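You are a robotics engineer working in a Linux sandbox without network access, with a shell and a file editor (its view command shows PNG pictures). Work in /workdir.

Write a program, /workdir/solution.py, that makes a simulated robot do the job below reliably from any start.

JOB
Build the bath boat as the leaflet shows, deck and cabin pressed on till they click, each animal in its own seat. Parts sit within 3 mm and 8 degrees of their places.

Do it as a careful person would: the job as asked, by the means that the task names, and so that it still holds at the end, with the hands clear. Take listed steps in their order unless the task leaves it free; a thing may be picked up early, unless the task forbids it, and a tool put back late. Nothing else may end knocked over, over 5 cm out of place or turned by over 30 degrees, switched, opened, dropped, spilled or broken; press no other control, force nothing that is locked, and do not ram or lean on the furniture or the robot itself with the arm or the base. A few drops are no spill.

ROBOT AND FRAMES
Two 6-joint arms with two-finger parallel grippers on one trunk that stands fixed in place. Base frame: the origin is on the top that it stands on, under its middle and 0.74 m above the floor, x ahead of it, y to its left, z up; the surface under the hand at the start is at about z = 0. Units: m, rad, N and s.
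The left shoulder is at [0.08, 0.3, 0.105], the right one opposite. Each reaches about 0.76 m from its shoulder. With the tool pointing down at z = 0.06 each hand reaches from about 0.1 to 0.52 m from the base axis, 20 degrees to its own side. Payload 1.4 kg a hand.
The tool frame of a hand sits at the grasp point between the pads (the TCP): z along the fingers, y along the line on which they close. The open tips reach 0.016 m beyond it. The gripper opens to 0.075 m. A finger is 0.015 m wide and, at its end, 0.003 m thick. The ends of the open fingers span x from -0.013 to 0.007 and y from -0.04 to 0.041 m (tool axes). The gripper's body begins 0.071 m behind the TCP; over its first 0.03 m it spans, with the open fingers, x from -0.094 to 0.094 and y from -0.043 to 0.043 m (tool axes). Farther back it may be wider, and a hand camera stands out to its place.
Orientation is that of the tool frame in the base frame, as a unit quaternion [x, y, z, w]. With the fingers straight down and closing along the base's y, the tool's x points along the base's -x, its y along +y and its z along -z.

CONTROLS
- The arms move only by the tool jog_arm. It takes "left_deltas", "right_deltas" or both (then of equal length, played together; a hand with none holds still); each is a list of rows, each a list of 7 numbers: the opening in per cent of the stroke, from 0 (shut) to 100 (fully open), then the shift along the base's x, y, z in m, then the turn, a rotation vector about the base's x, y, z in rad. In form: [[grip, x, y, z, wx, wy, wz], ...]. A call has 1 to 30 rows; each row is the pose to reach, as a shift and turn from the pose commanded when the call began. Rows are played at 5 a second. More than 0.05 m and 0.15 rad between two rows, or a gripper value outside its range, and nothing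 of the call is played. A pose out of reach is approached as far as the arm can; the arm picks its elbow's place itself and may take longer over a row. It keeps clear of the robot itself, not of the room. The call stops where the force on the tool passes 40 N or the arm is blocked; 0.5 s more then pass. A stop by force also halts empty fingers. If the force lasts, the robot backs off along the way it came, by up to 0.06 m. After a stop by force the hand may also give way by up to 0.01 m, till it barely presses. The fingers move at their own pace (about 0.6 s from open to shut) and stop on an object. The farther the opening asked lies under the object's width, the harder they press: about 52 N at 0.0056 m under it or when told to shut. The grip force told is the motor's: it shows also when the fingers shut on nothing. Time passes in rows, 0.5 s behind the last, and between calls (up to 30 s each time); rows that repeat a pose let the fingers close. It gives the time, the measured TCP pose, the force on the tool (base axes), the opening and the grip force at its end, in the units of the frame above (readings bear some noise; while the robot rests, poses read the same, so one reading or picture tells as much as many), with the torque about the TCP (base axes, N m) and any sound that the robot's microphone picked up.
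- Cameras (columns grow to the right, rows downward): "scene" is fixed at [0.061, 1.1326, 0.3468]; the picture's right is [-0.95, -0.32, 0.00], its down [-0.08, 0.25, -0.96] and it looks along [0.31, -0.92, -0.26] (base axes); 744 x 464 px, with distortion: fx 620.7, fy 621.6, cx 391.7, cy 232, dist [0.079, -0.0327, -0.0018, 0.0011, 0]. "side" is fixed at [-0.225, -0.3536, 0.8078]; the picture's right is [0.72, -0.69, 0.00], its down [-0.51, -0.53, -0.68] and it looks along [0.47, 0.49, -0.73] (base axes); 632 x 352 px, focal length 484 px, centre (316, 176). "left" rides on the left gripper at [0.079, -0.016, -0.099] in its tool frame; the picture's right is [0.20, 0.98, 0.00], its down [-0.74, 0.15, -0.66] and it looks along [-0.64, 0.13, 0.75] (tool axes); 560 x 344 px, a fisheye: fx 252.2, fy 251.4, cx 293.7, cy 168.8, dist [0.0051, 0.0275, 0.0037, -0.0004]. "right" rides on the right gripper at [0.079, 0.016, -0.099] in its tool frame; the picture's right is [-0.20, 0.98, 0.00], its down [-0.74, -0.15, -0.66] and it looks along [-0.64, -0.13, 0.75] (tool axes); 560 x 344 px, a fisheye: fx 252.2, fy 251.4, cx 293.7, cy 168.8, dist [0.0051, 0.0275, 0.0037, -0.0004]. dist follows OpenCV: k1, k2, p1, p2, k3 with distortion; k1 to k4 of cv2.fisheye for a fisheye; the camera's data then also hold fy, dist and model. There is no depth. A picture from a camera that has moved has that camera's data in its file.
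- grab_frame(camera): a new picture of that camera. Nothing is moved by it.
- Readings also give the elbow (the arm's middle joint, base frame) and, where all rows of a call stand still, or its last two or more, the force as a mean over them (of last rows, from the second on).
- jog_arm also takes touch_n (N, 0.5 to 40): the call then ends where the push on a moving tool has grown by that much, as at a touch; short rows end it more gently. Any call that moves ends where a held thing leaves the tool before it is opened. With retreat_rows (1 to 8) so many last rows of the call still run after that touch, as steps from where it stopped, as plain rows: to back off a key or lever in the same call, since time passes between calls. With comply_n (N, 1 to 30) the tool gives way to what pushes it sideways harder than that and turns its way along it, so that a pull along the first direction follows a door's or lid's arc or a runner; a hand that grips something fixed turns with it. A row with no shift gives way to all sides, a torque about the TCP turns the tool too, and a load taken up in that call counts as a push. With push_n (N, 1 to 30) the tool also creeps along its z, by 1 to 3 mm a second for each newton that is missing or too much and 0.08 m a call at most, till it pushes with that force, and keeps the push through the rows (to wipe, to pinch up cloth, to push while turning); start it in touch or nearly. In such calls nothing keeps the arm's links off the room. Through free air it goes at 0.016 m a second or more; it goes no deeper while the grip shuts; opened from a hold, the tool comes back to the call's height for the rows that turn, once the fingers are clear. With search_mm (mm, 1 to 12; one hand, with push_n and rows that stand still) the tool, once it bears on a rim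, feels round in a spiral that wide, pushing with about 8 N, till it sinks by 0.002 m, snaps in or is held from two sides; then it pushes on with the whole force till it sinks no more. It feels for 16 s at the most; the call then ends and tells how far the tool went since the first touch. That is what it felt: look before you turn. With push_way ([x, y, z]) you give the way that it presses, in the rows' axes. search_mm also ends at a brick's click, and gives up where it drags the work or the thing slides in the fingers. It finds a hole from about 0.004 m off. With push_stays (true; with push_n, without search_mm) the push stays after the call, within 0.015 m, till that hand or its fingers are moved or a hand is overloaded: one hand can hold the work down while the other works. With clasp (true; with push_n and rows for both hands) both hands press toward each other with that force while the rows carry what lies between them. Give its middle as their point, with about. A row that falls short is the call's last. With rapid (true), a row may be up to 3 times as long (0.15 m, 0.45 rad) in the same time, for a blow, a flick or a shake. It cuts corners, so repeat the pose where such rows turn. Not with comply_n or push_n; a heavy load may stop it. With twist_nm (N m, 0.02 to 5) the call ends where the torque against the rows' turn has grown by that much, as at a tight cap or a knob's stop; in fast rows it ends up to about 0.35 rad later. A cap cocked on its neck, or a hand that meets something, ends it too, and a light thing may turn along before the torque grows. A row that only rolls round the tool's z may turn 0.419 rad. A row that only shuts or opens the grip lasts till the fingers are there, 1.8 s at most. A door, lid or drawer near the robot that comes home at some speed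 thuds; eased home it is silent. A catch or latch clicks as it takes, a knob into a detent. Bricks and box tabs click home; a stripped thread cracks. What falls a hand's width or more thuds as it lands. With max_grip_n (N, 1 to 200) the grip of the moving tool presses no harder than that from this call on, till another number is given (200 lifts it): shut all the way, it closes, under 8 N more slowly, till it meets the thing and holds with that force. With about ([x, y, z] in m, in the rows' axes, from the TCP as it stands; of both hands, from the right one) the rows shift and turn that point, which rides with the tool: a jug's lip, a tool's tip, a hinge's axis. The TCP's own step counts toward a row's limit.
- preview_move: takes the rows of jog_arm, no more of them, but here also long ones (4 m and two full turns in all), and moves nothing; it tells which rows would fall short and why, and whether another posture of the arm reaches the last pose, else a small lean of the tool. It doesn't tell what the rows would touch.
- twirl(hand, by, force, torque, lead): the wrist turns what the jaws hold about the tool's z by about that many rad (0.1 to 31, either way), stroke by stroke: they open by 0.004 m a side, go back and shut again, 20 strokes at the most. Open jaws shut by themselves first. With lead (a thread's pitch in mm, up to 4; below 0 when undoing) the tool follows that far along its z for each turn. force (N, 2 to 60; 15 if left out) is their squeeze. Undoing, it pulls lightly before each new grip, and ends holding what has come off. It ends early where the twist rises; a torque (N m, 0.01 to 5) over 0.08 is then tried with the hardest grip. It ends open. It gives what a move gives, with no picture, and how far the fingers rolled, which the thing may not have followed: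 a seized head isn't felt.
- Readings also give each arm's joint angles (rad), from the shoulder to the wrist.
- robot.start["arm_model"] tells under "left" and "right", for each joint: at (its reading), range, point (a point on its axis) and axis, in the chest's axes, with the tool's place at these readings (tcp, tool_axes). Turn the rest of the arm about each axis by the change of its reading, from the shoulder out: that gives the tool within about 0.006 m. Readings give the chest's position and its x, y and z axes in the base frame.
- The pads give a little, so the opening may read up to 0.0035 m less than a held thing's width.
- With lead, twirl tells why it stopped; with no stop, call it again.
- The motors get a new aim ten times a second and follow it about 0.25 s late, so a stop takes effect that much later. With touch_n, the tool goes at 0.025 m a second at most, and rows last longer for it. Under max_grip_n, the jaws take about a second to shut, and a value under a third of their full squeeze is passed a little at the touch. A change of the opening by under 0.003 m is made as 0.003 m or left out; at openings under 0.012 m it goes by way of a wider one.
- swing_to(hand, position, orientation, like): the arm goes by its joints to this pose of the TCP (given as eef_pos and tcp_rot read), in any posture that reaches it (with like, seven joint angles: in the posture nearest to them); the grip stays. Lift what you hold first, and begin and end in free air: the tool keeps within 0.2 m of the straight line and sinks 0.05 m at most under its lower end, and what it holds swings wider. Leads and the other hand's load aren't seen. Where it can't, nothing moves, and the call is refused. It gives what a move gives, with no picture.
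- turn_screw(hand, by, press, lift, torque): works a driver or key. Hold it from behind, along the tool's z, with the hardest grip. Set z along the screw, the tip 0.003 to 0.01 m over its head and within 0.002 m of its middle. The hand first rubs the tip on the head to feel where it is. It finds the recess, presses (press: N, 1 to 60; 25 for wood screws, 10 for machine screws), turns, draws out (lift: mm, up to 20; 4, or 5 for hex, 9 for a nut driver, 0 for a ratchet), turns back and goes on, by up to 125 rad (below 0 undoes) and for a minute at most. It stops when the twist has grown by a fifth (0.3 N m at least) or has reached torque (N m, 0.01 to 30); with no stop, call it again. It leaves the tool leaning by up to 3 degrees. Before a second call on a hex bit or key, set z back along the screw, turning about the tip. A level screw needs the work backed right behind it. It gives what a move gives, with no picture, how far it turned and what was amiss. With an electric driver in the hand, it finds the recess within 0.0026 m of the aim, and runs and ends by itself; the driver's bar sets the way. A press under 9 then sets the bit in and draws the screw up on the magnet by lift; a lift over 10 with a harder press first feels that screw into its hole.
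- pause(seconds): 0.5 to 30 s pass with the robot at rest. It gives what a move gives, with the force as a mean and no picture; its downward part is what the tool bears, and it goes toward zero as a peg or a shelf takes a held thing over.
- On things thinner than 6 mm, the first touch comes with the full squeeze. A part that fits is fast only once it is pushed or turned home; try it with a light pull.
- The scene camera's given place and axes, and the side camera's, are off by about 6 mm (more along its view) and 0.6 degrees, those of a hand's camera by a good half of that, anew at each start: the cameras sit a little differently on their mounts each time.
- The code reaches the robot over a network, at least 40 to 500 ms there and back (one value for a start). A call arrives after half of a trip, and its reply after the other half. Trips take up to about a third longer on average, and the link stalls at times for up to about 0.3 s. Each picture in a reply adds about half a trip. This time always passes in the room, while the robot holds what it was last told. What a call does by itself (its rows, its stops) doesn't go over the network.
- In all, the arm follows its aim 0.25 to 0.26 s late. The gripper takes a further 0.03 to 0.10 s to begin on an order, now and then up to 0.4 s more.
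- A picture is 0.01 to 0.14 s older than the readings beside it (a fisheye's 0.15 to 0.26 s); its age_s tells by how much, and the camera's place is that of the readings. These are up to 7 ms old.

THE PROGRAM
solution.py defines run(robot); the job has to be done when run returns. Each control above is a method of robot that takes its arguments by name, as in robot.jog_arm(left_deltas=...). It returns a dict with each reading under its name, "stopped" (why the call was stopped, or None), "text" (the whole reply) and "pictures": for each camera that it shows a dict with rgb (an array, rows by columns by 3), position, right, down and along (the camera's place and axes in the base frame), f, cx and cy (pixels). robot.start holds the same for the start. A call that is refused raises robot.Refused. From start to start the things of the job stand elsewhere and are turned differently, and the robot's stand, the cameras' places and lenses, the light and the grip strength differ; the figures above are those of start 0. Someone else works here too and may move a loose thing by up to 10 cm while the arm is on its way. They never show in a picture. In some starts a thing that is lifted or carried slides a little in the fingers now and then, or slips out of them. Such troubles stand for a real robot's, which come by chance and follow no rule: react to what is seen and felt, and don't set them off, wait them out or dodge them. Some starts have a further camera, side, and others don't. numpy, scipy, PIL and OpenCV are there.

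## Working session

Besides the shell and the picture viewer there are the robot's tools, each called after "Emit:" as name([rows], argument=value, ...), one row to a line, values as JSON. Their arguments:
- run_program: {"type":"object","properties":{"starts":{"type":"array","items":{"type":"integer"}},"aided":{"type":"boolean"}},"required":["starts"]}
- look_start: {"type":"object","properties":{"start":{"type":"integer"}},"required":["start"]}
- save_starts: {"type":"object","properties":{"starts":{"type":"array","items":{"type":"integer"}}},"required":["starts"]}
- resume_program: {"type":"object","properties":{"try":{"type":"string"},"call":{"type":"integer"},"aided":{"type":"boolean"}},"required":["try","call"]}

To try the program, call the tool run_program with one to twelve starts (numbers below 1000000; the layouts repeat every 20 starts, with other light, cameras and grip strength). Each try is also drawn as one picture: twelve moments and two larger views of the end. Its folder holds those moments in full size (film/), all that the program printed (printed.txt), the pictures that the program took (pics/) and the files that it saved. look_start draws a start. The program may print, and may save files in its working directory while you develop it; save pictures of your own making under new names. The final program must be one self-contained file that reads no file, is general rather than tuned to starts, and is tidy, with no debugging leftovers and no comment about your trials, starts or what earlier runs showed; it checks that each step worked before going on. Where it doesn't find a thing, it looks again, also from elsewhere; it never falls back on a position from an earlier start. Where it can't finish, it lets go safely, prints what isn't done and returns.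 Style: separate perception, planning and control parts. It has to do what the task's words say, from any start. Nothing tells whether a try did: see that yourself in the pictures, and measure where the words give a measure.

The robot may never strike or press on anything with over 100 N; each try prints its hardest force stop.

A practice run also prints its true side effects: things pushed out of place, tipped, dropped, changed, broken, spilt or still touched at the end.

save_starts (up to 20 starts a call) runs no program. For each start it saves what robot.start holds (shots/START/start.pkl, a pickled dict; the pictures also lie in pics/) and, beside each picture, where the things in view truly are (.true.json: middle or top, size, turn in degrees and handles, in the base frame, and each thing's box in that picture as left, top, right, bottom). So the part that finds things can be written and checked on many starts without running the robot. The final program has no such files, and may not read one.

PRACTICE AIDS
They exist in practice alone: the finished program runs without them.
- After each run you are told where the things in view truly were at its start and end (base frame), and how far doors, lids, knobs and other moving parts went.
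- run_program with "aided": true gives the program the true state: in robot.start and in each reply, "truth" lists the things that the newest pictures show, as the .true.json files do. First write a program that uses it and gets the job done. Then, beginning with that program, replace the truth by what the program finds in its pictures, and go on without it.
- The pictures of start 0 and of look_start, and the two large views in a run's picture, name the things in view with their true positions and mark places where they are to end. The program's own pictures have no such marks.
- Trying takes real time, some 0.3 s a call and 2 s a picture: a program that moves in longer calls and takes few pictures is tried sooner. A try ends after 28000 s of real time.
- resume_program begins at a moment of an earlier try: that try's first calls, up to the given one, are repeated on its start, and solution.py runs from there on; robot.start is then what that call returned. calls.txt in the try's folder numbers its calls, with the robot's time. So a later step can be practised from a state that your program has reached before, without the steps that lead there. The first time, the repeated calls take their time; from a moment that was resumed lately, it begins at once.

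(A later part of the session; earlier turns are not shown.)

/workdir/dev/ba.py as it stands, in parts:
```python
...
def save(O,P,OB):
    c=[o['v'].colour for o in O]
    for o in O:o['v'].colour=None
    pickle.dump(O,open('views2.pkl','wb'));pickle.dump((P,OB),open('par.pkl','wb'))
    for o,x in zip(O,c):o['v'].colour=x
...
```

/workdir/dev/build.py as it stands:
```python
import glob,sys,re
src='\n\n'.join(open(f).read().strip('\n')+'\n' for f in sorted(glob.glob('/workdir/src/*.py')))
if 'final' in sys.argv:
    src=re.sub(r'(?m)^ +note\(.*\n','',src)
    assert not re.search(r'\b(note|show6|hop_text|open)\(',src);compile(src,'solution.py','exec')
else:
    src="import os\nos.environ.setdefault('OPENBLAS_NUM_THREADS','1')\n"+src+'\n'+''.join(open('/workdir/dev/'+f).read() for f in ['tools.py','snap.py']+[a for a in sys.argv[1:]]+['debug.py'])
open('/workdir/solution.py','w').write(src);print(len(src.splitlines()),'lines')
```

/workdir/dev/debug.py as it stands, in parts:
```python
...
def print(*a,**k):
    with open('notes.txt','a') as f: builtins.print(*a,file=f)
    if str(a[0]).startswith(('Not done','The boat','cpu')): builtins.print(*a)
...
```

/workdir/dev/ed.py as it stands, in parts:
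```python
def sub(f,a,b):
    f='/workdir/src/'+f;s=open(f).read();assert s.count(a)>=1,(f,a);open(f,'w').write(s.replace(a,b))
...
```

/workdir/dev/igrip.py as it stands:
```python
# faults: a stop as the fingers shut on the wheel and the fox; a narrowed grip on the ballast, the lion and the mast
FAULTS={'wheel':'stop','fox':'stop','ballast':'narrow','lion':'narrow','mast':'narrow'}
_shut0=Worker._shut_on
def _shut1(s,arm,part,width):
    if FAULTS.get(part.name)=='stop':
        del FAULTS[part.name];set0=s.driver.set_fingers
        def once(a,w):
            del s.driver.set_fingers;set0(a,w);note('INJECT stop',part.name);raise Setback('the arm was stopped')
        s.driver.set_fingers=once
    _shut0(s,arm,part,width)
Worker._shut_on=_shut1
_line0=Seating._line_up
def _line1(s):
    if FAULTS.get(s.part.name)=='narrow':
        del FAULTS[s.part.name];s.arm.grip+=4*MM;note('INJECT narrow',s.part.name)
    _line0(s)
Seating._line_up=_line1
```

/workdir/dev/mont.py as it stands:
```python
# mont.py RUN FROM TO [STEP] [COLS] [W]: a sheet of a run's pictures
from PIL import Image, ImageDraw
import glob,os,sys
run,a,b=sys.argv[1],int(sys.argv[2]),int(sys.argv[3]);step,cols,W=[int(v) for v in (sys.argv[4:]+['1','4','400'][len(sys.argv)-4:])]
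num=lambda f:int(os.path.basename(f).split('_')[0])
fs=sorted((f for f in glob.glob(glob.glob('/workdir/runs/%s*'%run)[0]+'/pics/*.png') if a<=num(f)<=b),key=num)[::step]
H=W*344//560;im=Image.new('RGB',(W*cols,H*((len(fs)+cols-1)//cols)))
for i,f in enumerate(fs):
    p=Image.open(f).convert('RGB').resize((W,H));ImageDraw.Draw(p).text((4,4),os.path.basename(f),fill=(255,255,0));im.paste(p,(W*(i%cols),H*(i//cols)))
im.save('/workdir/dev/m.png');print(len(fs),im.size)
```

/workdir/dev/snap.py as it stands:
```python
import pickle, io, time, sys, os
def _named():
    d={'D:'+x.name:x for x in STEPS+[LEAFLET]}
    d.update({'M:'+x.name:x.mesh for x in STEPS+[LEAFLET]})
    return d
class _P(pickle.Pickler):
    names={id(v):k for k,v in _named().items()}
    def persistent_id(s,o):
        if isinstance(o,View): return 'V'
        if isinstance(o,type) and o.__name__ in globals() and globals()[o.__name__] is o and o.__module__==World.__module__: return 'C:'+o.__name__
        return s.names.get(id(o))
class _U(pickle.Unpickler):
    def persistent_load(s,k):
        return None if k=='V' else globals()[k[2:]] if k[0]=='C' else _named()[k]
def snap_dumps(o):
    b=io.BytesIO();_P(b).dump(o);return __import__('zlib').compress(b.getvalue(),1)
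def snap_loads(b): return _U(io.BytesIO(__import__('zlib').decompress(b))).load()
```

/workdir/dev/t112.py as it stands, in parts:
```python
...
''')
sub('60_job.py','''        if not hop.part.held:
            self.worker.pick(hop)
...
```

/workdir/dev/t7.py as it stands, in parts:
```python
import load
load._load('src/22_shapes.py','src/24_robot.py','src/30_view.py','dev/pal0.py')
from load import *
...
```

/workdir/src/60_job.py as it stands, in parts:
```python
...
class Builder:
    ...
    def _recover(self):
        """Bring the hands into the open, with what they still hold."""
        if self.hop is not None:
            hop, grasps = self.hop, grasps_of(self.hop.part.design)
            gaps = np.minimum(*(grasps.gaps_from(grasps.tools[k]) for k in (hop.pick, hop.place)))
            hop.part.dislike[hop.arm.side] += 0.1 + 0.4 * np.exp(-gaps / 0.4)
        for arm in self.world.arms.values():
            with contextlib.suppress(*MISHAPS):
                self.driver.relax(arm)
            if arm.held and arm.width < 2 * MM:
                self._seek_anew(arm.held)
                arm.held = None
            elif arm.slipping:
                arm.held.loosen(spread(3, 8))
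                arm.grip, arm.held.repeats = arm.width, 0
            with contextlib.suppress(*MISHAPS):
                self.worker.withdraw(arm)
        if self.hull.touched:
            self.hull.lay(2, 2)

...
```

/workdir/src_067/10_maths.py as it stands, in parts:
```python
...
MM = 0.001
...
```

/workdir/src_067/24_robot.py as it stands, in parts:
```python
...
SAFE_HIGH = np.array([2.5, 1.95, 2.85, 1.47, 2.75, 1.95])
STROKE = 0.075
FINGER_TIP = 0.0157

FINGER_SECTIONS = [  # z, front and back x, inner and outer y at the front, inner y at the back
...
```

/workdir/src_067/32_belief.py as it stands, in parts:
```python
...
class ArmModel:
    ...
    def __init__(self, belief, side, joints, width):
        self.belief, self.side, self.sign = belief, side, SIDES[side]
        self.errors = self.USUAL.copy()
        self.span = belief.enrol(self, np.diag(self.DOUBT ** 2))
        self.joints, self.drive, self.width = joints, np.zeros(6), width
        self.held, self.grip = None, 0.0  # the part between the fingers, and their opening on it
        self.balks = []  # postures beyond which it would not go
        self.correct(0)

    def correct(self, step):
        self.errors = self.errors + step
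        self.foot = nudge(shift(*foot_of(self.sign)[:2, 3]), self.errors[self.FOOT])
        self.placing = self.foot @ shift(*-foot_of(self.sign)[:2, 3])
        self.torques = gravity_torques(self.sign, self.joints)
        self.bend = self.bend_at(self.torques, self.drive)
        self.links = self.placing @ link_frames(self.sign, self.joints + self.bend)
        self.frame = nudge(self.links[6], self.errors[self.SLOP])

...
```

```bash
cd /workdir/dev; sed -n 8,16p ../src/24_robot.py; PYTHONPATH=. python3 - <<'E'
from ed import *
sub('24_robot.py','STROKE = 0.075\n','STROKE = 0.075\nSHUT = 0.002  # fingers this close together hold nothing\n')
sub('32_belief.py','''        self.correct(0)

    def correct(self, step):
        self.errors = self.errors + step
''','''        self.correct(0)

    @property
    def slipping(self):
        """Whether the fingers have closed further on what they were holding."""
        return self.held is not None and self.width < max(self.grip - 3 * MM, SHUT)

    def correct(self, step):
        self.errors = self.errors + step
''')
sub('60_job.py','if arm.held and arm.width < 2 * MM:','if arm.held and arm.width < SHUT:')
E
diff -r ../src_067 ../src; python3 build.py final && python3 lint.py; python3 build.py igrip.py
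```

```text
JOINT_LOW = np.array([-2.583, -1.535, 0.035, -1.535, 0.035, -2.059])
JOINT_HIGH = np.array([3.019, 2.059, 3.054, 1.535, 3.106, 2.059])
SAFE_LOW = np.array([-2.5, -1.0, 0.55, -1.43, 0.4, -1.95])
SAFE_HIGH = np.array([2.5, 1.95, 2.85, 1.47, 2.75, 1.95])
STROKE = 0.075
FINGER_TIP = 0.0157

FINGER_SECTIONS = [  # z, front and back x, inner and outer y at the front, inner y at the back
    (-56.7, 4.8, -80, 3.8, 25.3, 3.8), (-50.2, 4.8, -65.7, 3.2, 25.1, 3.8),
diff -r ../src_067/24_robot.py ../src/24_robot.py
12a13
> SHUT = 0.002  # fingers this close together hold nothing
diff -r ../src_067/32_belief.py ../src/32_belief.py
115a116,120
>     @property
>     def slipping(self):
>         """Whether the fingers have closed further on what they were holding."""
>         return self.held is not None and self.width < max(self.grip - 3 * MM, SHUT)
> 
diff -r ../src_067/50_driver.py ../src/50_driver.py
82,83c82,83
<         if arm.held and arm.width < arm.grip - 3 * MM:
<             raise Setback(f"the {arm.held.name} has slipped out")
---
>         if arm.slipping:
>             raise Setback(f"the {arm.held.name} has slipped")
diff -r ../src_067/52_skills.py ../src/52_skills.py
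128,133c128
<         driver.set_fingers(arm, 0)
<         note("width", arm.width, width)
<         if not -4.5 * MM < arm.width - width < 2 * MM:
<             part.loosen(part.play(5, 10))
<             driver.set_fingers(arm, width + PICK_SLACK)
<             raise Setback(f"the fingers missed the {part.name}")
---
>         self._shut_on(arm, part, width)
138a134,145
> 
>     def _shut_on(self, arm, part, width):
>         """Grip a part where it is that wide; if anything is amiss, leave it where it stands."""
>         try:
>             self.driver.set_fingers(arm, 0)
>             note("width", arm.width, width)
>             if not -4.5 * MM < arm.width - width < 2 * MM:
>                 raise Setback(f"the fingers missed the {part.name}")
>         except Setback:
>             part.loosen(part.play(5, 10))
>             self.driver.set_fingers(arm, width + PICK_SLACK)
>             raise
diff -r ../src_067/60_job.py ../src/60_job.py
173c173
<             if arm.held and arm.width < arm.grip - 3 * MM:
---
>             if arm.held and arm.width < SHUT:
175a176,178
>             elif arm.slipping:
>                 arm.held.loosen(spread(3, 8))
>                 arm.grip, arm.held.repeats = arm.width, 0
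3425 lines
[]
3601 lines
```

Emit:
run_program(starts=[2,13], aided=true)

```text
start 2: the program ran to its end; ended at 1540 s after 756 calls; force stops 0; side effects: none; picture: runs/074_start2/film.png
truly, at the start (base frame, m): boat hull middle [0.404, 0.106, 0.02], turned -137.0 degrees; ballast weight middle [0.405, -0.226, 0.008], turned 57.0 degrees; paddle wheel middle [0.553, 0.272, 0.022], turned -70.0 degrees; wheel hood middle [0.167, -0.088, 0.008], turned -40.0 degrees; cabin roof middle [0.336, 0.412, 0.012], turned 22.0 degrees; boat funnel middle [0.263, 0.24, 0.017], turned -4.0 degrees; boat funnel middle [0.33, -0.263, 0.017], turned -159.0 degrees; flag mast middle [0.344, 0.196, 0.034], turned -164.0 degrees; toy lifebuoy middle [0.383, 0.34, 0.005], turned 139.0 degrees; toy lion middle [0.166, 0.098, 0.026], turned -119.0 degrees; toy giraffe middle [0.207, -0.004, 0.035], turned 135.0 degrees; toy fox middle [0.186, 0.155, 0.027], turned 176.0 degrees; boat deck middle [0.627, 0.15, 0.013], turned -134.0 degrees; boat cabin middle [0.438, -0.062, 0.017], turned 83.0 degrees; boat leaflet middle [0.658, -0.078, 0.133], turned -133.0 degrees
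truly, at the end (base frame, m): boat hull middle [0.318, -0.046, 0.02], turned 74.0 degrees; ballast weight middle [0.321, -0.036, 0.012], turned 74.0 degrees; paddle wheel middle [0.289, -0.15, 0.03], turned -106.0 degrees; wheel hood middle [0.289, -0.15, 0.053], turned -105.0 degrees; cabin roof middle [0.308, -0.083, 0.085], turned -106.0 degrees; boat funnel middle [0.315, -0.062, 0.102], turned -27.0 degrees; boat funnel middle [0.303, -0.104, 0.102], turned -125.0 degrees; flag mast middle [0.306, -0.091, 0.119], turned 75.0 degrees; toy lifebuoy middle [0.347, 0.056, 0.05], turned 135.0 degrees; toy lion middle [0.336, 0.015, 0.071], turned 75.0 degrees; toy giraffe middle [0.304, -0.018, 0.08], turned 80.0 degrees; toy fox middle [0.346, -0.029, 0.072], turned 74.0 degrees; boat deck middle [0.318, -0.047, 0.048], turned 74.0 degrees; boat cabin middle [0.308, -0.084, 0.062], turned 74.0 degrees
The boat is built.
cpu 221 calls 756 rss 400

start 13: the program ran to its end; ended at 885 s after 467 calls; force stops 0; side effects: none; picture: runs/074_start13/film.png
truly, at the start (base frame, m): boat hull middle [0.366, 0.29, 0.02], turned -90.0 degrees; ballast weight middle [0.283, 0.324, 0.008], turned -125.0 degrees; paddle wheel middle [0.316, 0.517, 0.022], turned -106.0 degrees; wheel hood middle [0.276, -0.201, 0.008], turned -27.0 degrees; cabin roof middle [0.292, 0.636, 0.012], turned 140.0 degrees; boat funnel middle [0.447, 0.079, 0.017], turned -169.0 degrees; boat funnel middle [0.428, 0.124, 0.017], turned 81.0 degrees; flag mast middle [0.464, 0.195, 0.034], turned -58.0 degrees; toy lifebuoy middle [0.22, 0.401, 0.005], turned -35.0 degrees; toy lion middle [0.498, -0.014, 0.026], turned 169.0 degrees; toy giraffe middle [0.202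, 0.058, 0.035], turned 45.0 degrees; toy fox middle [0.302, 0.124, 0.027], turned 39.0 degrees; boat deck middle [0.477, 0.473, 0.013], turned -89.0 degrees; boat cabin middle [0.331, 0.052, 0.017], turned 99.0 degrees; boat leaflet middle [0.664, 0.271, 0.133], turned -88.0 degrees
truly, at the end (base frame, m): boat hull middle [0.35, 0.252, 0.02], turned 31.0 degrees; ballast weight middle [0.359, 0.257, 0.012], turned -149.0 degrees; paddle wheel middle [0.258, 0.196, 0.03], turned -149.0 degrees; wheel hood middle [0.258, 0.196, 0.053], turned 31.0 degrees; cabin roof middle [0.317, 0.232, 0.085], turned 32.0 degrees; boat funnel middle [0.336, 0.243, 0.102], turned -151.0 degrees; boat funnel middle [0.299, 0.22, 0.102], turned 99.0 degrees; flag mast middle [0.311, 0.228, 0.119], turned 31.0 degrees; toy lifebuoy middle [0.441, 0.307, 0.05], turned -43.0 degrees; toy lion middle [0.405, 0.285, 0.071], turned 28.0 degrees; toy giraffe middle [0.359, 0.283, 0.08], turned 31.0 degrees; toy fox middle [0.382, 0.247, 0.072], turned 32.0 degrees; boat deck middle [0.35, 0.252, 0.048], turned 31.0 degrees; boat cabin middle [0.317, 0.232, 0.062], turned -149.0 degrees
The boat is built.
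cpu 165 calls 467 rss 387
```

```bash
cd /workdir; for r in runs/074_start2 runs/074_start13; do echo == $r; grep -E "INJECT|^At the|^The|^    == " $r/notes.txt | cut -c1-110; done; grep -n -A40 "== giraffe" runs/074_start2/notes.txt | grep -E "==|seated|in hand|inspect|turn " | cut -c1-140 | tail -30;  grep inspect runs/074_start2/notes.txt
```

```text
== runs/074_start2
    == hull hull l w24 tilt0 r0.39 c0.1 via(0.32,-0.05)
    == ballast ballast r w17 tilt45 r0.35 c2.9
    INJECT narrow ballast
At the ballast: the ballast has slipped.
    == ballast ballast r w17 tilt45 r0.36 c2.3
    == wheel wheel l w42 tilt30 r0.49 c1.2
    INJECT stop wheel
At the wheel: the arm was stopped.
    == wheel wheel l w42 tilt30 r0.49 c2.3
    == deck deck l w31 tilt30 r0.55 c6.1 via(0.50,0.20)
    == deck deck l w52 tilt10 r0.47 c1.1
    == hood hood r w52 tilt10 r0.24 c0.3
    == cabin cabin r w48 tilt10 r0.45 c0.3
    == roof roof l w54 tilt20 r0.29 c1.2
    == aft funnel aft funnel r w18 tilt10 r0.27 c0.1
    == fore funnel fore funnel l w18 tilt20 r0.21 c0.5
    == mast mast l w7 tilt30 r0.29 c1.4
    INJECT narrow mast
At the mast: the mast has slipped.
    == mast mast l w7 tilt30 r0.46 c1.5
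At the mast: the mast doesn't sit right.
    == mast mast r w7 tilt20 r0.33 c0.7
    == lifebuoy lifebuoy l w32 tilt0 r0.33 c0.2
    == lion lion r w24 tilt10 r0.41 c1.4
    INJECT narrow lion
At the lion: the lion has slipped.
    == lion lion r w24 tilt11 r0.42 c0.8
    == giraffe giraffe l w24 tilt30 r0.34 c1.2
    == fox fox r w24 tilt20 r0.47 c2.3
    INJECT stop fox
At the fox: the arm was stopped.
    == fox fox l w24 tilt20 r0.19 c2.4
The boat is built.
== runs/074_start13
    == hull hull l w24 tilt0 r0.30 c0.1 via(0.35,0.25)
    == ballast ballast l w17 tilt0 r0.22 c0.3
    INJECT narrow ballast
At the ballast: the ballast has slipped.
    == ballast ballast l w17 tilt0 r0.30 c0.7
    == wheel wheel l w42 tilt0 r0.33 c0.1
    INJECT stop wheel
At the wheel: the arm was stopped.
    == wheel wheel l w42 tilt10 r0.33 c0.9
    == deck deck l w39 tilt10 r0.45 c0.9
    == hood hood l w52 tilt30 r0.54 c1.5
    == cabin cabin l w48 tilt0 r0.36 c0.0
    == roof roof l w54 tilt0 r0.41 c0.8
    == aft funnel aft funnel l w18 tilt10 r0.40 c0.1
    == fore funnel fore funnel l w18 tilt10 r0.44 c0.1
    == mast mast l w7 tilt20 r0.41 c0.8
    INJECT narrow mast
At the mast: the mast has slipped.
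    == mast mast l w7 tilt21 r0.26 c1.1
    == lifebuoy lifebuoy l w32 tilt0 r0.18 c0.2
    == lion lion r w24 tilt20 r0.51 c2.7 via(0.15,-0.07)
    == lion lion l w24 tilt10 r0.38 c0.5
    INJECT narrow lion
At the lion: the lion has slipped.
    == lion lion l w24 tilt11 r0.34 c0.9
    == giraffe giraffe l w24 tilt0 r0.28 c1.3
    == fox fox l w24 tilt10 r0.29 c1.6
    INJECT stop fox
At the fox: the arm was stopped.
    == fox fox l w24 tilt0 r0.29 c2.2
The boat is built.
593:    == giraffe giraffe l w24 tilt30 r0.34 c1.2
606-    in hand [-0.9 -1.1 0.5 | 0.5 0.6 -2.2]
627-    seated True [0.2 -0.3 0.9 | -0.0 -0.0 3.3]
629-    seated True [0.2 -0.5 1.1 | 0.3 -0.2 4.1]
630-    == fox fox r w24 tilt20 r0.47 c2.3
    inspect hood 0 [-0.1 -0.4 0.1 | 0.5 -0.2 0.2]
    inspect roof 0 [0.4 -0.6 1.1 | 0.7 -0.4 0.4]
    inspect aft funnel 0 [0.3 -0.8 1.2 | -0.5 0.4 -0.0]
    inspect fore funnel 0 [0.3 -0.1 1.3 | -0.7 0.4 -0.0]
    inspect mast 0 [-0.3 -0.0 1.1 | -0.4 0.4 0.9]
    inspect lifebuoy 0 [-0.2 -0.8 0.3 | 0.3 -0.4 -0.0]
    inspect lion 0 [0.3 -0.7 0.8 | 0.0 -0.2 -0.1]
    inspect giraffe 0 [0.0 -0.4 1.1 | 1.1 -0.3 4.1]
    inspect fox 0 [-0.2 -0.9 0.1 | 0.6 -0.2 -0.3]
```

```bash
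cd /workdir/dev; python3 build.py final && python3 lint.py; awk 'length>120{print FILENAME": "FNR": "length}' ../solution.py | head; cd ..; cp solution.py final_075.py; cp -r src src_075; md5sum solution.py
```

```text
3425 lines
[]
bc8851e0d380d581953bf39b9f0ab932  solution.py
```

Emit:
run_program(starts=[364,365,366,367,368,369])

```text
start 364: the program ran to its end; ended at 987 s after 504 calls; force stops 0; side effects: none; picture: runs/075_start364/film.png
truly, at the start (base frame, m): boat hull middle [0.377, 0.138, 0.02], turned -131.0 degrees; ballast weight middle [0.254, 0.252, 0.008], turned -139.0 degrees; paddle wheel middle [0.537, 0.391, 0.022], turned -84.0 degrees; wheel hood middle [0.204, 0.028, 0.008], turned 59.0 degrees; cabin roof middle [0.344, 0.403, 0.012], turned 134.0 degrees; boat funnel middle [0.263, 0.189, 0.017], turned 62.0 degrees; boat funnel middle [0.105, -0.124, 0.017], turned 48.0 degrees; flag mast middle [0.447, 0.308, 0.034], turned -141.0 degrees; toy lifebuoy middle [0.37, 0.322, 0.005], turned 106.0 degrees; toy lion middle [0.311, -0.195, 0.026], turned -113.0 degrees; toy giraffe middle [0.087, 0.108, 0.035], turned 62.0 degrees; toy fox middle [0.257, -0.132, 0.027], turned -19.0 degrees; boat deck middle [0.613, 0.209, 0.013], turned -135.0 degrees; boat cabin middle [0.29, -0.062, 0.017], turned -153.0 degrees; boat leaflet middle [0.612, -0.02, 0.133], turned -135.0 degrees
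truly, at the end (base frame, m): boat hull middle [0.362, 0.146, 0.02], turned 92.0 degrees; ballast weight middle [0.362, 0.157, 0.012], turned 92.0 degrees; paddle wheel middle [0.366, 0.039, 0.03], turned 92.0 degrees; wheel hood middle [0.366, 0.039, 0.053], turned 92.0 degrees; cabin roof middle [0.364, 0.108, 0.085], turned 92.0 degrees; boat funnel middle [0.364, 0.087, 0.102], turned 65.0 degrees; boat funnel middle [0.363, 0.131, 0.102], turned -96.0 degrees; flag mast middle [0.364, 0.1, 0.119], turned 93.0 degrees; toy lifebuoy middle [0.358, 0.253, 0.05], turned 93.0 degrees; toy lion middle [0.36, 0.209, 0.071], turned 92.0 degrees; toy giraffe middle [0.34, 0.169, 0.08], turned 93.0 degrees; toy fox middle [0.383, 0.172, 0.072], turned 91.0 degrees; boat deck middle [0.362, 0.146, 0.048], turned 92.0 degrees; boat cabin middle [0.364, 0.108, 0.062], turned 92.0 degrees
The boat is built.

start 365: the program ran to its end; ended at 1199 s after 603 calls; force stops 0; side effects: none; picture: runs/075_start365/film.png
truly, at the start (base frame, m): boat hull middle [0.259, 0.146, 0.02], turned -43.0 degrees; ballast weight middle [0.303, -0.117, 0.008], turned -96.0 degrees; paddle wheel middle [0.267, 0.489, 0.022], turned -116.0 degrees; wheel hood middle [0.173, -0.188, 0.008], turned -44.0 degrees; cabin roof middle [0.505, 0.173, 0.012], turned 121.0 degrees; boat funnel middle [0.389, 0.238, 0.017], turned 62.0 degrees; boat funnel middle [0.226, 0.036, 0.017], turned -17.0 degrees; flag mast middle [0.034, -0.143, 0.034], turned 25.0 degrees; toy lifebuoy middle [0.348, 0.204, 0.005], turned 97.0 degrees; toy lion middle [0.41, 0.187, 0.026], turned 104.0 degrees; toy giraffe middle [0.47, 0.078, 0.035], turned 178.0 degrees; toy fox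 middle [0.086, -0.024, 0.027], turned 84.0 degrees; boat deck middle [0.589, 0.36, 0.013], turned -16.0 degrees; boat cabin middle [0.174, -0.05, 0.017], turned 11.0 degrees; boat leaflet middle [0.616, -0.026, 0.133], turned -132.0 degrees
truly, at the end (base frame, m): boat hull middle [0.294, 0.076, 0.02], turned -76.0 degrees; ballast weight middle [0.296, 0.066, 0.012], turned -76.0 degrees; paddle wheel middle [0.267, 0.18, 0.03], turned 104.0 degrees; wheel hood middle [0.267, 0.179, 0.053], turned 104.0 degrees; cabin roof middle [0.284, 0.113, 0.085], turned 104.0 degrees; boat funnel middle [0.278, 0.134, 0.102], turned 24.0 degrees; boat funnel middle [0.289, 0.092, 0.102], turned 16.0 degrees; flag mast middle [0.282, 0.121, 0.119], turned -76.0 degrees; toy lifebuoy middle [0.32, -0.028, 0.05], turned 74.0 degrees; toy lion middle [0.31, 0.014, 0.071], turned -80.0 degrees; toy giraffe middle [0.321, 0.058, 0.08], turned -76.0 degrees; toy fox middle [0.279, 0.047, 0.072], turned -77.0 degrees; boat deck middle [0.294, 0.076, 0.048], turned -76.0 degrees; boat cabin middle [0.284, 0.113, 0.062], turned -76.0 degrees
At the hull: the hull isn't seen where it was.
At the hull: the hull isn't seen where it was.
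At the lifebuoy: the lifebuoy isn't seen where it was.
At the fox: the fox doesn't sit right.
The boat is built.

start 366: the program ran to its end; ended at 1145 s after 597 calls; force stops 0; side effects: none; picture: runs/075_start366/film.png
truly, at the start (base frame, m): boat hull middle [0.388, 0.095, 0.02], turned -132.0 degrees; ballast weight middle [0.379, -0.083, 0.008], turned 61.0 degrees; paddle wheel middle [0.576, 0.277, 0.022], turned -117.0 degrees; wheel hood middle [0.168, -0.061, 0.008], turned 144.0 degrees; cabin roof middle [0.58, 0.43, 0.012], turned -65.0 degrees; boat funnel middle [0.361, -0.161, 0.017], turned -152.0 degrees; boat funnel middle [0.254, -0.244, 0.017], turned -51.0 degrees; flag mast middle [0.461, -0.009, 0.034], turned 168.0 degrees; toy lifebuoy middle [0.282, -0.1, 0.005], turned 58.0 degrees; toy lion middle [0.292, 0.137, 0.026], turned 68.0 degrees; toy giraffe middle [0.319, -0.246, 0.035], turned -78.0 degrees; toy fox middle [0.401, -0.282, 0.027], turned 40.0 degrees; boat deck middle [0.613, 0.138, 0.013], turned -135.0 degrees; boat cabin middle [0.136, 0.133, 0.017], turned 173.0 degrees; boat leaflet middle [0.591, -0.121, 0.133], turned -137.0 degrees
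truly, at the end (base frame, m): boat hull middle [0.367, 0.307, 0.02], turned -29.0 degrees; ballast weight middle [0.376, 0.303, 0.012], turned 151.0 degrees; paddle wheel middle [0.272, 0.359, 0.03], turned 151.0 degrees; wheel hood middle [0.273, 0.359, 0.053], turned -29.0 degrees; cabin roof middle [0.333, 0.327, 0.085], turned -29.0 degrees; boat funnel middle [0.352, 0.316, 0.102], turned -101.0 degrees; boat funnel middle [0.313, 0.337, 0.102], turned 15.0 degrees; flag mast middle [0.326, 0.33, 0.119], turned -29.0 degrees; toy lifebuoy middle [0.459, 0.256, 0.05], turned 105.0 degrees; toy lion middle [0.422, 0.276, 0.071], turned -29.0 degrees; toy giraffe middle [0.397, 0.314, 0.08], turned -30.0 degrees; toy fox middle [0.377, 0.277, 0.072], turned -29.0 degrees; boat deck middle [0.366, 0.307, 0.048], turned -29.0 degrees; boat cabin middle [0.333, 0.326, 0.062], turned 151.0 degrees
At the hull: the hull isn't seen where it was.
The boat is built.

start 367: the program ran to its end; ended at 971 s after 491 calls; force stops 0; side effects: none; picture: runs/075_start367/film.png
truly, at the start (base frame, m): boat hull middle [0.382, 0.068, 0.02], turned -136.0 degrees; ballast weight middle [0.401, -0.045, 0.008], turned -52.0 degrees; paddle wheel middle [0.249, 0.118, 0.022], turned 145.0 degrees; wheel hood middle [0.324, -0.141, 0.008], turned -139.0 degrees; cabin roof middle [0.586, 0.373, 0.012], turned -179.0 degrees; boat funnel middle [0.088, 0.025, 0.017], turned -87.0 degrees; boat funnel middle [0.498, 0.184, 0.017], turned 159.0 degrees; flag mast middle [0.153, -0.11, 0.034], turned -50.0 degrees; toy lifebuoy middle [0.487, 0.323, 0.005], turned 135.0 degrees; toy lion middle [0.212, -0.068, 0.026], turned -69.0 degrees;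 toy giraffe middle [0.143, 0.225, 0.035], turned -152.0 degrees; toy fox middle [0.08, -0.039, 0.027], turned -71.0 degrees; boat deck middle [0.558, 0.065, 0.013], turned -139.0 degrees; boat cabin middle [-0.078, -0.114, 0.017], turned -170.0 degrees; boat leaflet middle [0.603, -0.135, 0.133], turned -136.0 degrees
truly, at the end (base frame, m): boat hull middle [0.347, 0.221, 0.02], turned -60.0 degrees; ballast weight middle [0.353, 0.211, 0.012], turned -60.0 degrees; paddle wheel middle [0.293, 0.313, 0.03], turned 120.0 degrees; wheel hood middle [0.293, 0.314, 0.053], turned -60.0 degrees; cabin roof middle [0.328, 0.255, 0.085], turned 120.0 degrees; boat funnel middle [0.339, 0.236, 0.102], turned -170.0 degrees; boat funnel middle [0.317, 0.274, 0.102], turned 177.0 degrees; flag mast middle [0.324, 0.262, 0.119], turned -59.0 degrees; toy lifebuoy middle [0.401, 0.129, 0.05], turned 135.0 degrees; toy lion middle [0.38, 0.166, 0.071], turned -59.0 degrees; toy giraffe middle [0.378, 0.212, 0.08], turned -61.0 degrees; toy fox middle [0.341, 0.189, 0.072], turned -61.0 degrees; boat deck middle [0.347, 0.221, 0.048], turned -60.0 degrees; boat cabin middle [0.328, 0.254, 0.062], turned 120.0 degrees
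The boat is built.

start 368: the program ran to its end; ended at 1000 s after 497 calls; force stops 0; side effects: none; picture: runs/075_start368/film.png
truly, at the start (base frame, m): boat hull middle [0.373, 0.135, 0.02], turned -135.0 degrees; ballast weight middle [0.277, -0.081, 0.008], turned -34.0 degrees; paddle wheel middle [0.303, 0.392, 0.022], turned -130.0 degrees; wheel hood middle [0.207, 0.147, 0.008], turned 43.0 degrees; cabin roof middle [0.739, 0.322, 0.012], turned -93.0 degrees; boat funnel middle [0.201, 0.281, 0.017], turned 58.0 degrees; boat funnel middle [0.235, -0.175, 0.017], turned -70.0 degrees; flag mast middle [0.291, 0.208, 0.034], turned 174.0 degrees; toy lifebuoy middle [0.237, -0.004, 0.005], turned 135.0 degrees; toy lion middle [0.058, -0.076, 0.026], turned 105.0 degrees; toy giraffe middle [0.186, 0.058, 0.035], turned -28.0 degrees; toy fox middle [0.172, -0.019, 0.027], turned -146.0 degrees; boat deck middle [0.456, 0.453, 0.013], turned 134.0 degrees; boat cabin middle [0.059, 0.09, 0.017], turned 119.0 degrees; boat leaflet middle [0.595, -0.021, 0.133], turned -142.0 degrees
truly, at the end (base frame, m): boat hull middle [0.374, 0.131, 0.02], turned -137.0 degrees; ballast weight middle [0.366, 0.124, 0.012], turned 43.0 degrees; paddle wheel middle [0.453, 0.204, 0.03], turned -137.0 degrees; wheel hood middle [0.452, 0.204, 0.053], turned 43.0 degrees; cabin roof middle [0.402, 0.157, 0.085], turned -137.0 degrees; boat funnel middle [0.386, 0.142, 0.102], turned 0.0 degrees; boat funnel middle [0.418, 0.172, 0.102], turned -38.0 degrees; flag mast middle [0.408, 0.163, 0.119], turned -137.0 degrees; toy lifebuoy middle [0.296, 0.059, 0.05], turned 147.0 degrees; toy lion middle [0.327, 0.088, 0.071],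 turned -138.0 degrees; toy giraffe middle [0.371, 0.099, 0.08], turned -138.0 degrees; toy fox middle [0.342, 0.13, 0.072], turned -137.0 degrees; boat deck middle [0.374, 0.132, 0.048], turned -137.0 degrees; boat cabin middle [0.402, 0.157, 0.062], turned -137.0 degrees
At the deck: the fingers don't get to the deck.
At the lion: the right arm fell short.
At the giraffe: the giraffe doesn't sit right.
The boat is built.

start 369: the program ran to its end; ended at 1390 s after 586 calls; force stops 0; side effects: none; picture: runs/075_start369/film.png
truly, at the start (base frame, m): boat hull middle [0.49, -0.066, 0.02], turned -180.0 degrees; ballast weight middle [0.143, -0.241, 0.008], turned -133.0 degrees; paddle wheel middle [0.695, -0.039, 0.022], turned 100.0 degrees; wheel hood middle [0.26, -0.183, 0.008], turned -90.0 degrees; cabin roof middle [0.729, 0.129, 0.012], turned -20.0 degrees; boat funnel middle [0.424, -0.194, 0.017], turned 170.0 degrees; boat funnel middle [0.346, -0.207, 0.017], turned 43.0 degrees; flag mast middle [0.43, 0.085, 0.034], turned 118.0 degrees; toy lifebuoy middle [0.525, 0.023, 0.005], turned 24.0 degrees; toy lion middle [0.375, 0.132, 0.026], turned 147.0 degrees; toy giraffe middle [0.006, -0.136, 0.035], turned 111.0 degrees; toy fox middle [0.217, 0.1, 0.027], turned 58.0 degrees; boat deck middle [0.682, -0.19, 0.013], turned 179.0 degrees; boat cabin middle [0.263, -0.018, 0.017], turned -158.0 degrees; boat leaflet middle [0.453, -0.363, 0.133], turned -179.0 degrees
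truly, at the end (base frame, m): boat hull middle [0.298, 0.173, 0.02], turned 89.0 degrees; ballast weight middle [0.298, 0.183, 0.012], turned 89.0 degrees; paddle wheel middle [0.296, 0.066, 0.03], turned 89.0 degrees; wheel hood middle [0.296, 0.066, 0.053], turned -91.0 degrees; cabin roof middle [0.297, 0.134, 0.085], turned -91.0 degrees; boat funnel middle [0.297, 0.112, 0.102], turned -146.0 degrees; boat funnel middle [0.298, 0.156, 0.102], turned 102.0 degrees; flag mast middle [0.297, 0.126, 0.119], turned 86.0 degrees; toy lifebuoy middle [0.3, 0.279, 0.05], turned 59.0 degrees; toy lion middle [0.421, 0.126, 0.012], turned 71.0 degrees; toy giraffe middle [0.006, -0.136, 0.035], turned 111.0 degrees; toy fox middle [0.217, 0.1, 0.027], turned 58.0 degrees; boat deck middle [0.298, 0.172, 0.048], turned 89.0 degrees; boat cabin middle [0.297, 0.134, 0.062], turned -91.0 degrees; boat leaflet middle [0.453, -0.363, 0.133], turned -179.0 degrees
At the ballast: the left arm finds no way.
At the lion: the lion isn't seen where it was.
At the lion: no grasp is in reach.
At the lion: no grasp is in reach.
At the lion: no grasp is in reach.
At the lion: no grasp is in reach.
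At the lion: no grasp is in reach.
At the lion: no grasp is in reach.
At the lion: no grasp is in reach.
At the lion: no grasp is in reach.
Not done: lion, giraffe, fox
```

View /workdir/runs/075_start369/film.png

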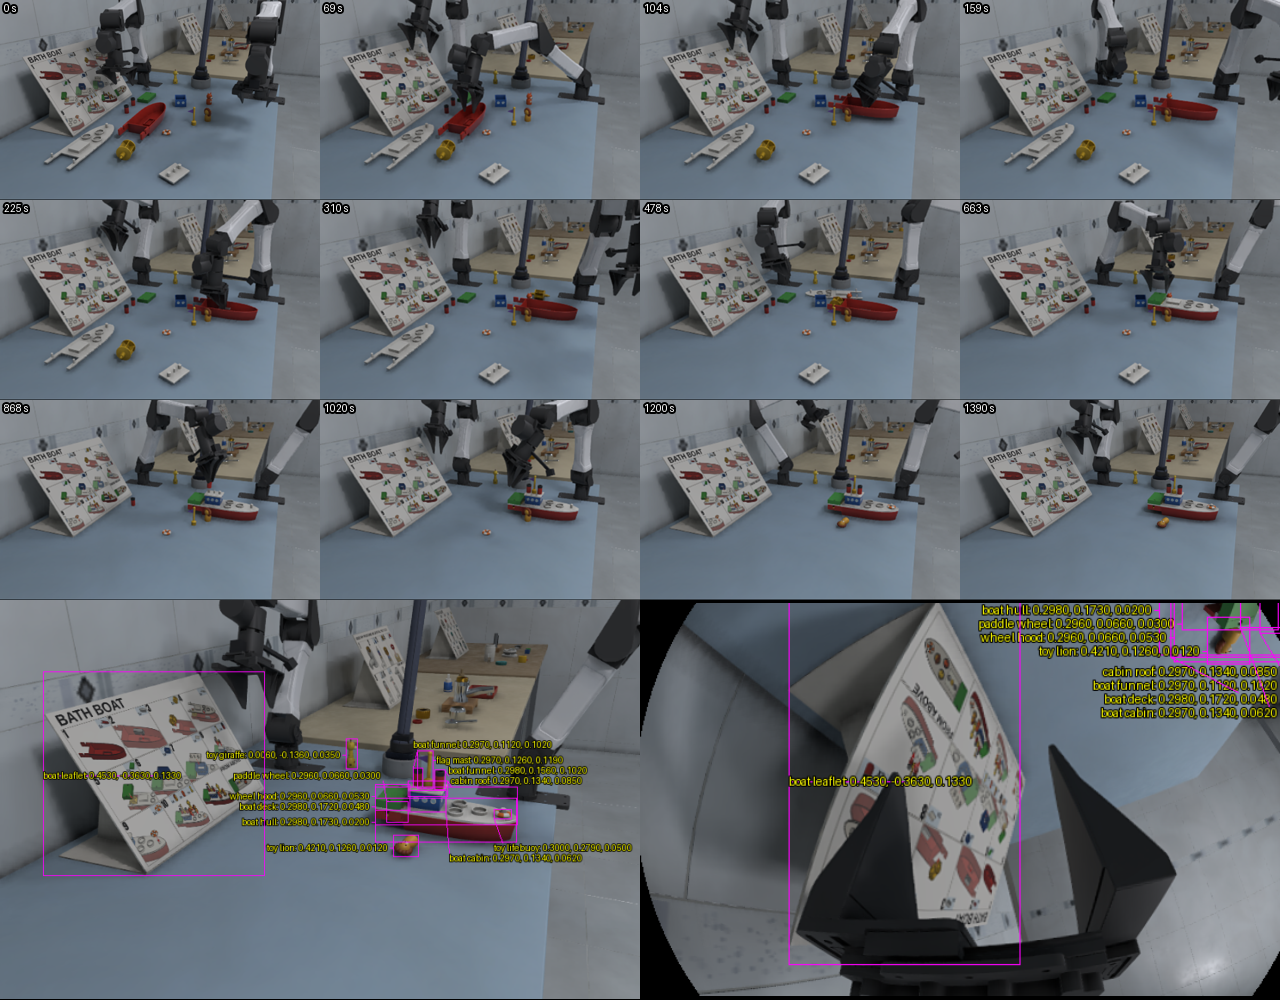

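```bash
cd /workdir; python3 - <<'E'
import glob,os,json
r='runs/075_start369'
calls=[l.split() for l in open(r+'/calls.txt')]
g=[(int(c[0]),c[1]) for c in calls if c[3]=='grab_frame']
p=sorted((int(os.path.basename(f).split('_')[0]),os.path.basename(f)) for f in glob.glob(r+'/pics/*.png') if not os.path.basename(f).startswith('000'))
print(len(g),len(p))
print(' '.join('%d:%d@%.0f'%(b[0],a[0],float(a[1])) for a,b in zip(g,p)))
E
```

```text
196 196
3:2@19 9:6@34 12:8@53 19:13@69 22:15@74 25:17@80 28:19@85 30:21@90 34:24@93 38:27@100 48:35@114 56:41@132 62:46@146 65:48@150 67:50@154 71:53@159 73:55@165 81:62@177 88:67@191 90:69@195 92:71@199 96:74@202 98:76@206 100:78@210 103:80@214 105:82@218 107:84@222 110:86@226 113:89@231 120:95@238 125:99@253 132:105@269 134:107@272 136:109@276 140:112@280 143:115@287 152:123@301 158:128@316 160:130@320 162:132@324 166:135@328 168:137@333 170:139@337 172:141@341 174:143@345 177:145@349 179:147@353 182:150@359 188:155@366 192:159@379 199:165@395 201:167@398 203:169@402 206:171@406 209:174@415 212:177@424 220:184@438 223:187@450 226:189@454 228:191@457 230:193@461 233:196@468 235:198@474 237:200@478 240:202@484 243:205@492 245:207@499 248:209@503 251:212@512 253:214@516 255:216@522 259:219@534 261:221@542 263:223@547 268:227@564 270:229@567 272:231@571 275:234@574 278:237@583 280:239@587 282:241@590 286:244@597 295:253@610 300:258@626 303:260@630 305:262@634 308:265@637 310:267@642 312:269@646 314:271@650 317:274@655 322:279@663 330:286@687 332:288@691 334:290@694 338:293@698 340:295@702 342:297@706 344:299@710 347:302@715 355:310@727 359:313@739 363:317@746 365:319@750 367:321@754 370:324@757 372:326@761 379:333@775 383:336@786 385:338@789 387:340@794 389:342@798 392:345@802 395:348@809 397:350@813 399:352@816 402:355@822 409:361@830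 415:367@850 417:369@854 419:371@858 422:374@861 424:376@865 427:378@868 429:380@872 431:382@876 433:384@880 435:386@884 438:389@890 443:394@897 446:397@907 448:399@910 451:401@914 454:404@918 456:406@923 458:408@926 460:410@930 462:412@934 465:415@940 470:420@947 475:425@962 478:427@966 480:429@970 483:432@974 485:434@978 487:436@981 489:438@986 491:440@991 493:442@996 495:444@1001 498:447@1008 503:452@1016 507:455@1021 511:459@1032 513:461@1035 515:463@1039 518:466@1042 520:468@1047 522:470@1051 524:472@1055 526:474@1059 529:477@1064 535:483@1073 539:486@1080 541:488@1084 543:490@1088 550:497@1102 553:500@1112 555:502@1120 558:505@1130 562:508@1139 564:510@1143 566:512@1148 569:515@1155 571:517@1163 574:520@1174 576:522@1182 578:524@1187 582:527@1203 585:530@1212 588:533@1222 590:535@1237 594:539@1247 598:543@1254 600:545@1258 604:548@1272 608:552@1282 612:556@1287 615:559@1296 617:561@1306 621:565@1317 625:569@1322 627:571@1330 630:573@1338 632:575@1350 636:579@1361
```

```bash
cd /workdir; python3 dev/mont.py 075_start369 503 590 1 6 240
```

```text
31 (1440, 882)
```

View /workdir/dev/m.png

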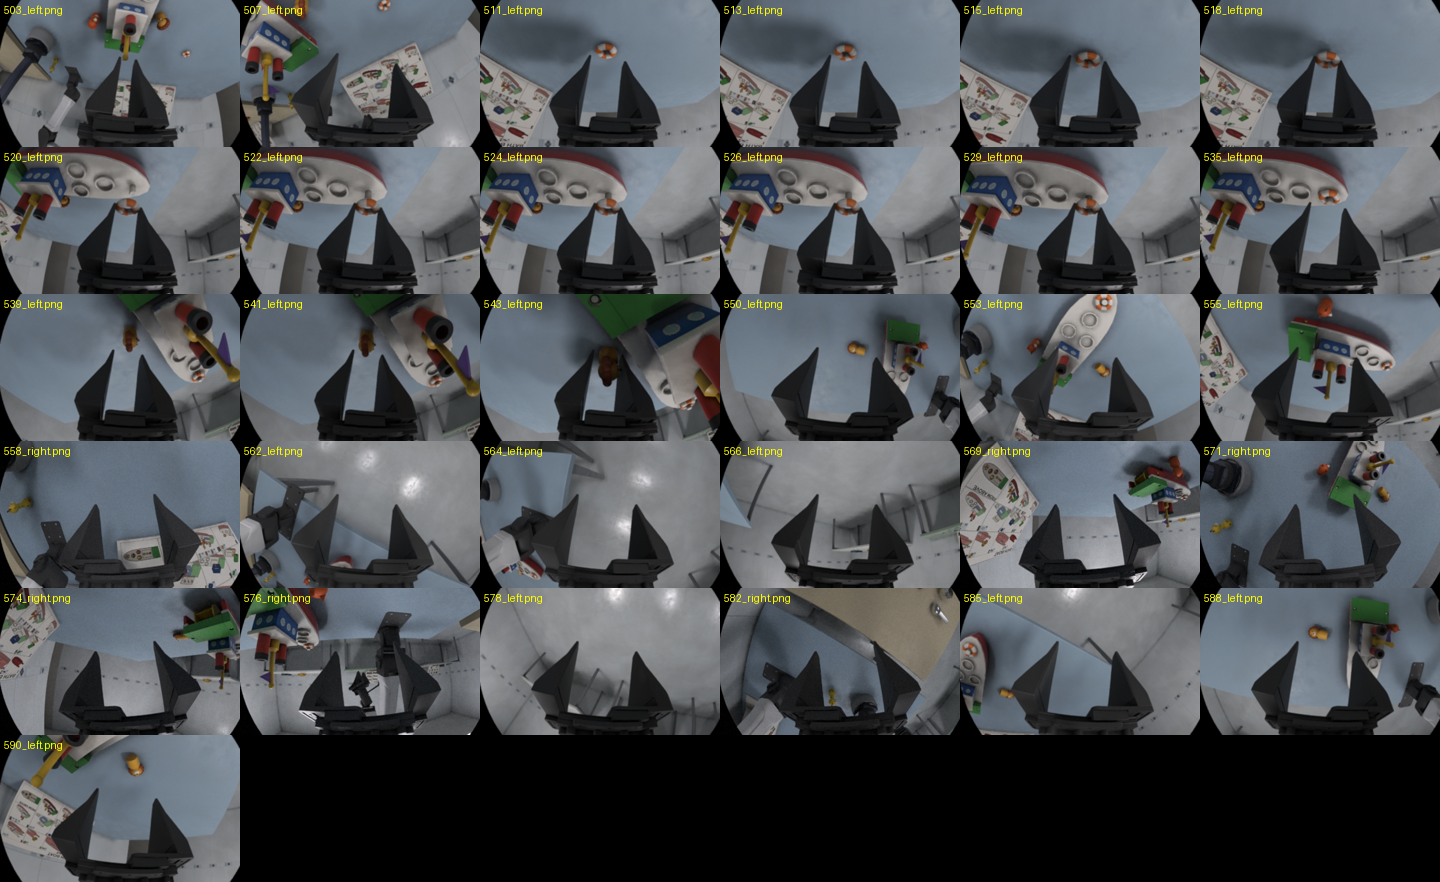

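```bash
cd /workdir; python3 - <<'E'
from PIL import Image
import numpy as np, json
r='/workdir/runs/075_start369/pics/'
fs=['539_left','541_left','543_left','550_left']
im=Image.new('RGB',(1120,688))
for i,f in enumerate(fs):
    a=np.asarray(Image.open(r+f+'.png').convert('RGB')).astype(float)
    im.paste(Image.fromarray((255*(a/255)**0.7).astype('uint8')),(560*(i%2),344*(i//2)))
    j=json.load(open(r+f+'.json'));print(f,np.round(j['position'],3),np.round(j['along'],2))
im.save('dev/m2.png')
E
sed -n '484,500p' runs/075_start369/calls.txt | tr '\n' ';'; sed -n '1,140p' src/36_world.py
```

```text
539_left [0.326 0.061 0.186] [ 0.44  0.52 -0.74]
541_left [0.321 0.06  0.177] [ 0.42  0.53 -0.74]
543_left [0.325 0.059 0.123] [ 0.41  0.52 -0.75]
550_left [0.422 0.097 0.334] [ 0.1   0.25 -0.96]
484 1076.2 s jog_arm;485 1079.8 s jog_arm;486 1080.0 s grab_frame;487 1083.7 s jog_arm;488 1083.9 s grab_frame;489 1088.3 s jog_arm;490 1088.5 s grab_frame;491 1092.1 s jog_arm;492 1094.0 s jog_arm;493 1095.7 s jog_arm;494 1096.8 s jog_arm;495 1100.1 s jog_arm;496 1101.4 s jog_arm;497 1101.5 s grab_frame;498 1110.4 s jog_arm;499 1112.3 s jog_arm;500 1112.5 s grab_frame;# ======================================================================================
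# Perception: the world as the cameras show it
# ======================================================================================

MOUNT_DOUBT = spread(3.5, 0.35)  # how far a hand's camera may sit from its given place


def joints_read(sign, angles, position):
    """The joints as read, sharpened by the finer reading of the tool's position."""
    joints = np.delete(angles, 2)
    frames = link_frames(sign, joints)
    moves = joint_twists(sign, frames)[:3]
    gap = position - frames[6, :3, 3]
    return joints + moves.T @ np.linalg.solve(moves @ moves.T + 0.02 * np.eye(3), gap)


def table_colour(view):
    """The bluest of the pale colours that cover much of the work zone."""
    pixels = np.stack(np.meshgrid(np.arange(0, view.width, 5), np.arange(0, view.height, 5)), -1)
    colours = cv2.blur(view.rgb, (5, 5))[::5, ::5]
    ground = ground_points(view, view.rays(pixels) @ view.pose[:3, :3].T, 0)
    colours = colours[view.shows(pixels) & in_work_zone(ground) & (colours.mean(-1) > 45)]
    tints = colour_features(colours / 128)[:, :2]
    blueness = tints[:, 1] - tints[:, 0]
    company = cKDTree(tints).query_ball_point(tints, 0.006, return_length=True) * (blueness < 0.2)
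    tint = tints[np.argmax(np.where(company > 0.25 * company.max(), blueness, -1))]
    for _ in range(8):
        alike = norm(tints - tint) < 0.012
        tint = tints[alike].mean(0)
    return colours[alike].mean(0) / colours[alike].mean() * np.percentile(colours[alike].mean(1), 60)


class Camera(Node):
    def __init__(self, belief, picture, arm=None):
        seen_from = View(picture).pose
        if arm is None:
            super().__init__(belief, None, seen_from, spread(8, 0.7))
        else:
            self.mount = invert(ideal_tool(arm.sign, arm.joints)) @ seen_from
            super().__init__(belief, arm, self.mount, MOUNT_DOUBT)
        self.white, self.pictures, self.view = None, 0, None

    def doubt_at(self, point):
        """How far off a thing at this point may seem, from the doubt about the camera alone."""
        return self.belief.doubt(lever(np.eye(3), point - self.frame[:3, 3]) @ self.jacobian())

    def develop(self, picture):
        self.view = view = View(picture)
        if self.parent is not None:
            arm = self.parent
            joints = ideal_joints(arm.sign, view.pose @ invert(self.mount))
            if np.all(np.abs(joints - arm.joints) < 0.1):
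                arm.read(joints, arm.drive)
        view.pose = self.frame
        if self.white is None:
            self.white = table_colour(view)
        view.colour = view.rgb / self.white
        self.pictures += 1
        return view


class Thing(Node):
    """A part: loose on the table, held by an arm, or sitting on another part."""

    def __init__(self, belief, design):
        super().__init__(belief, None, np.eye(4), spread(0, 0))
        self.design, self.name, self.mesh = design, design.name, design.mesh
        self.found = False
        self.touched = False  # whether a hand, or what it holds, may be moving it
        self.stray = 0.0  # how far from its last place it is sought lying anyhow, if it is lost
        self.dislike = dict.fromkeys(SIDES, 0.0)  # for each arm and grasp, how badly it and its like have done
        self.taken_from = np.eye(4)  # where it was last picked up
        self.denials = 0  # how many pictures in a row have spoken against it
        self.repeats = 0  # how many pictures have shown it sitting in the fingers as it does now
        self.forget_turns()

    def forget_turns(self):
        self.turn_votes = np.zeros(12 // (self.design.turns or 12))
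        self.turn_views = np.zeros((1, 3))  # whence its turns were compared, scaled by sharpness

    def rename_turn(self, turn):
        """Take it that the thing is turned about its own upright axis from where it was believed."""
        self.local, self.turn_views = self.local @ turn, self.turn_views @ turn[:3, :3]

    @property
    def root(self):
        return self.parent.root if isinstance(self.parent, Thing) else self

    @property
    def loose(self):
        return self.found and self.parent is None

    @property
    def held(self):
        return isinstance(self.parent, ArmModel)

    @property
    def seated(self):
        return isinstance(self.parent, Thing)

    @property
    def upright(self):
        return self.frame[2, 2] > 0.97

    @property
    def rest(self):
        """The steady way to lie on the table that is most like the way in which it lies, or last lay."""
        frame = self.taken_from if self.held else self.frame
        return self.mesh.rests[np.argmax(self.mesh.rests[:, 2, :3] @ frame[2, :3])]

    @property
    def bottom(self):
        return carry(self.frame, self.mesh.corners)[:, 2].min()

    @property
    def perched(self):
        """Whether it lies loose on another part."""
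        return self.loose and self.bottom > 3 * MM

    @property
    def footprint(self):
        points = carry(self.frame, self.mesh.corners)
        return points[points[:, 2] < points[:, 2].min() + 3 * MM, :2]

    def engulfs(self, other):
        """Whether another thing is believed to be, to a good part, inside this one."""
        points = carry(invert(self.frame) @ other.frame, other.mesh.dots(3 * MM))
        return np.mean(self.mesh.distance(points) == 0) > 0.05

    def play(self, millimetres, degrees):
        """The covariance of a chance movement, which keeps an upright thing on the table."""
        if self.held:
            arm = lever(self.parent.frame[:3, :3], self.frame[:3, 3] - self.parent.frame[:3, 3])
            return arm @ spread(millimetres * np.array([1, 0.1, 1]), degrees * np.array([0.3, 1.5, 0.3])) @ arm.T
        if self.loose and not self.touched and self.frame[2, 2] > 0.999 and abs(self.frame[2, 3]) < 1 * MM:
            return spread((millimetres, millimetres, 0), (0, 0, degrees))
        return spread(millimetres, degrees)

    def lay(self, millimetres, degrees):
        """Take it that the thing has come to rest upright on the table."""
```

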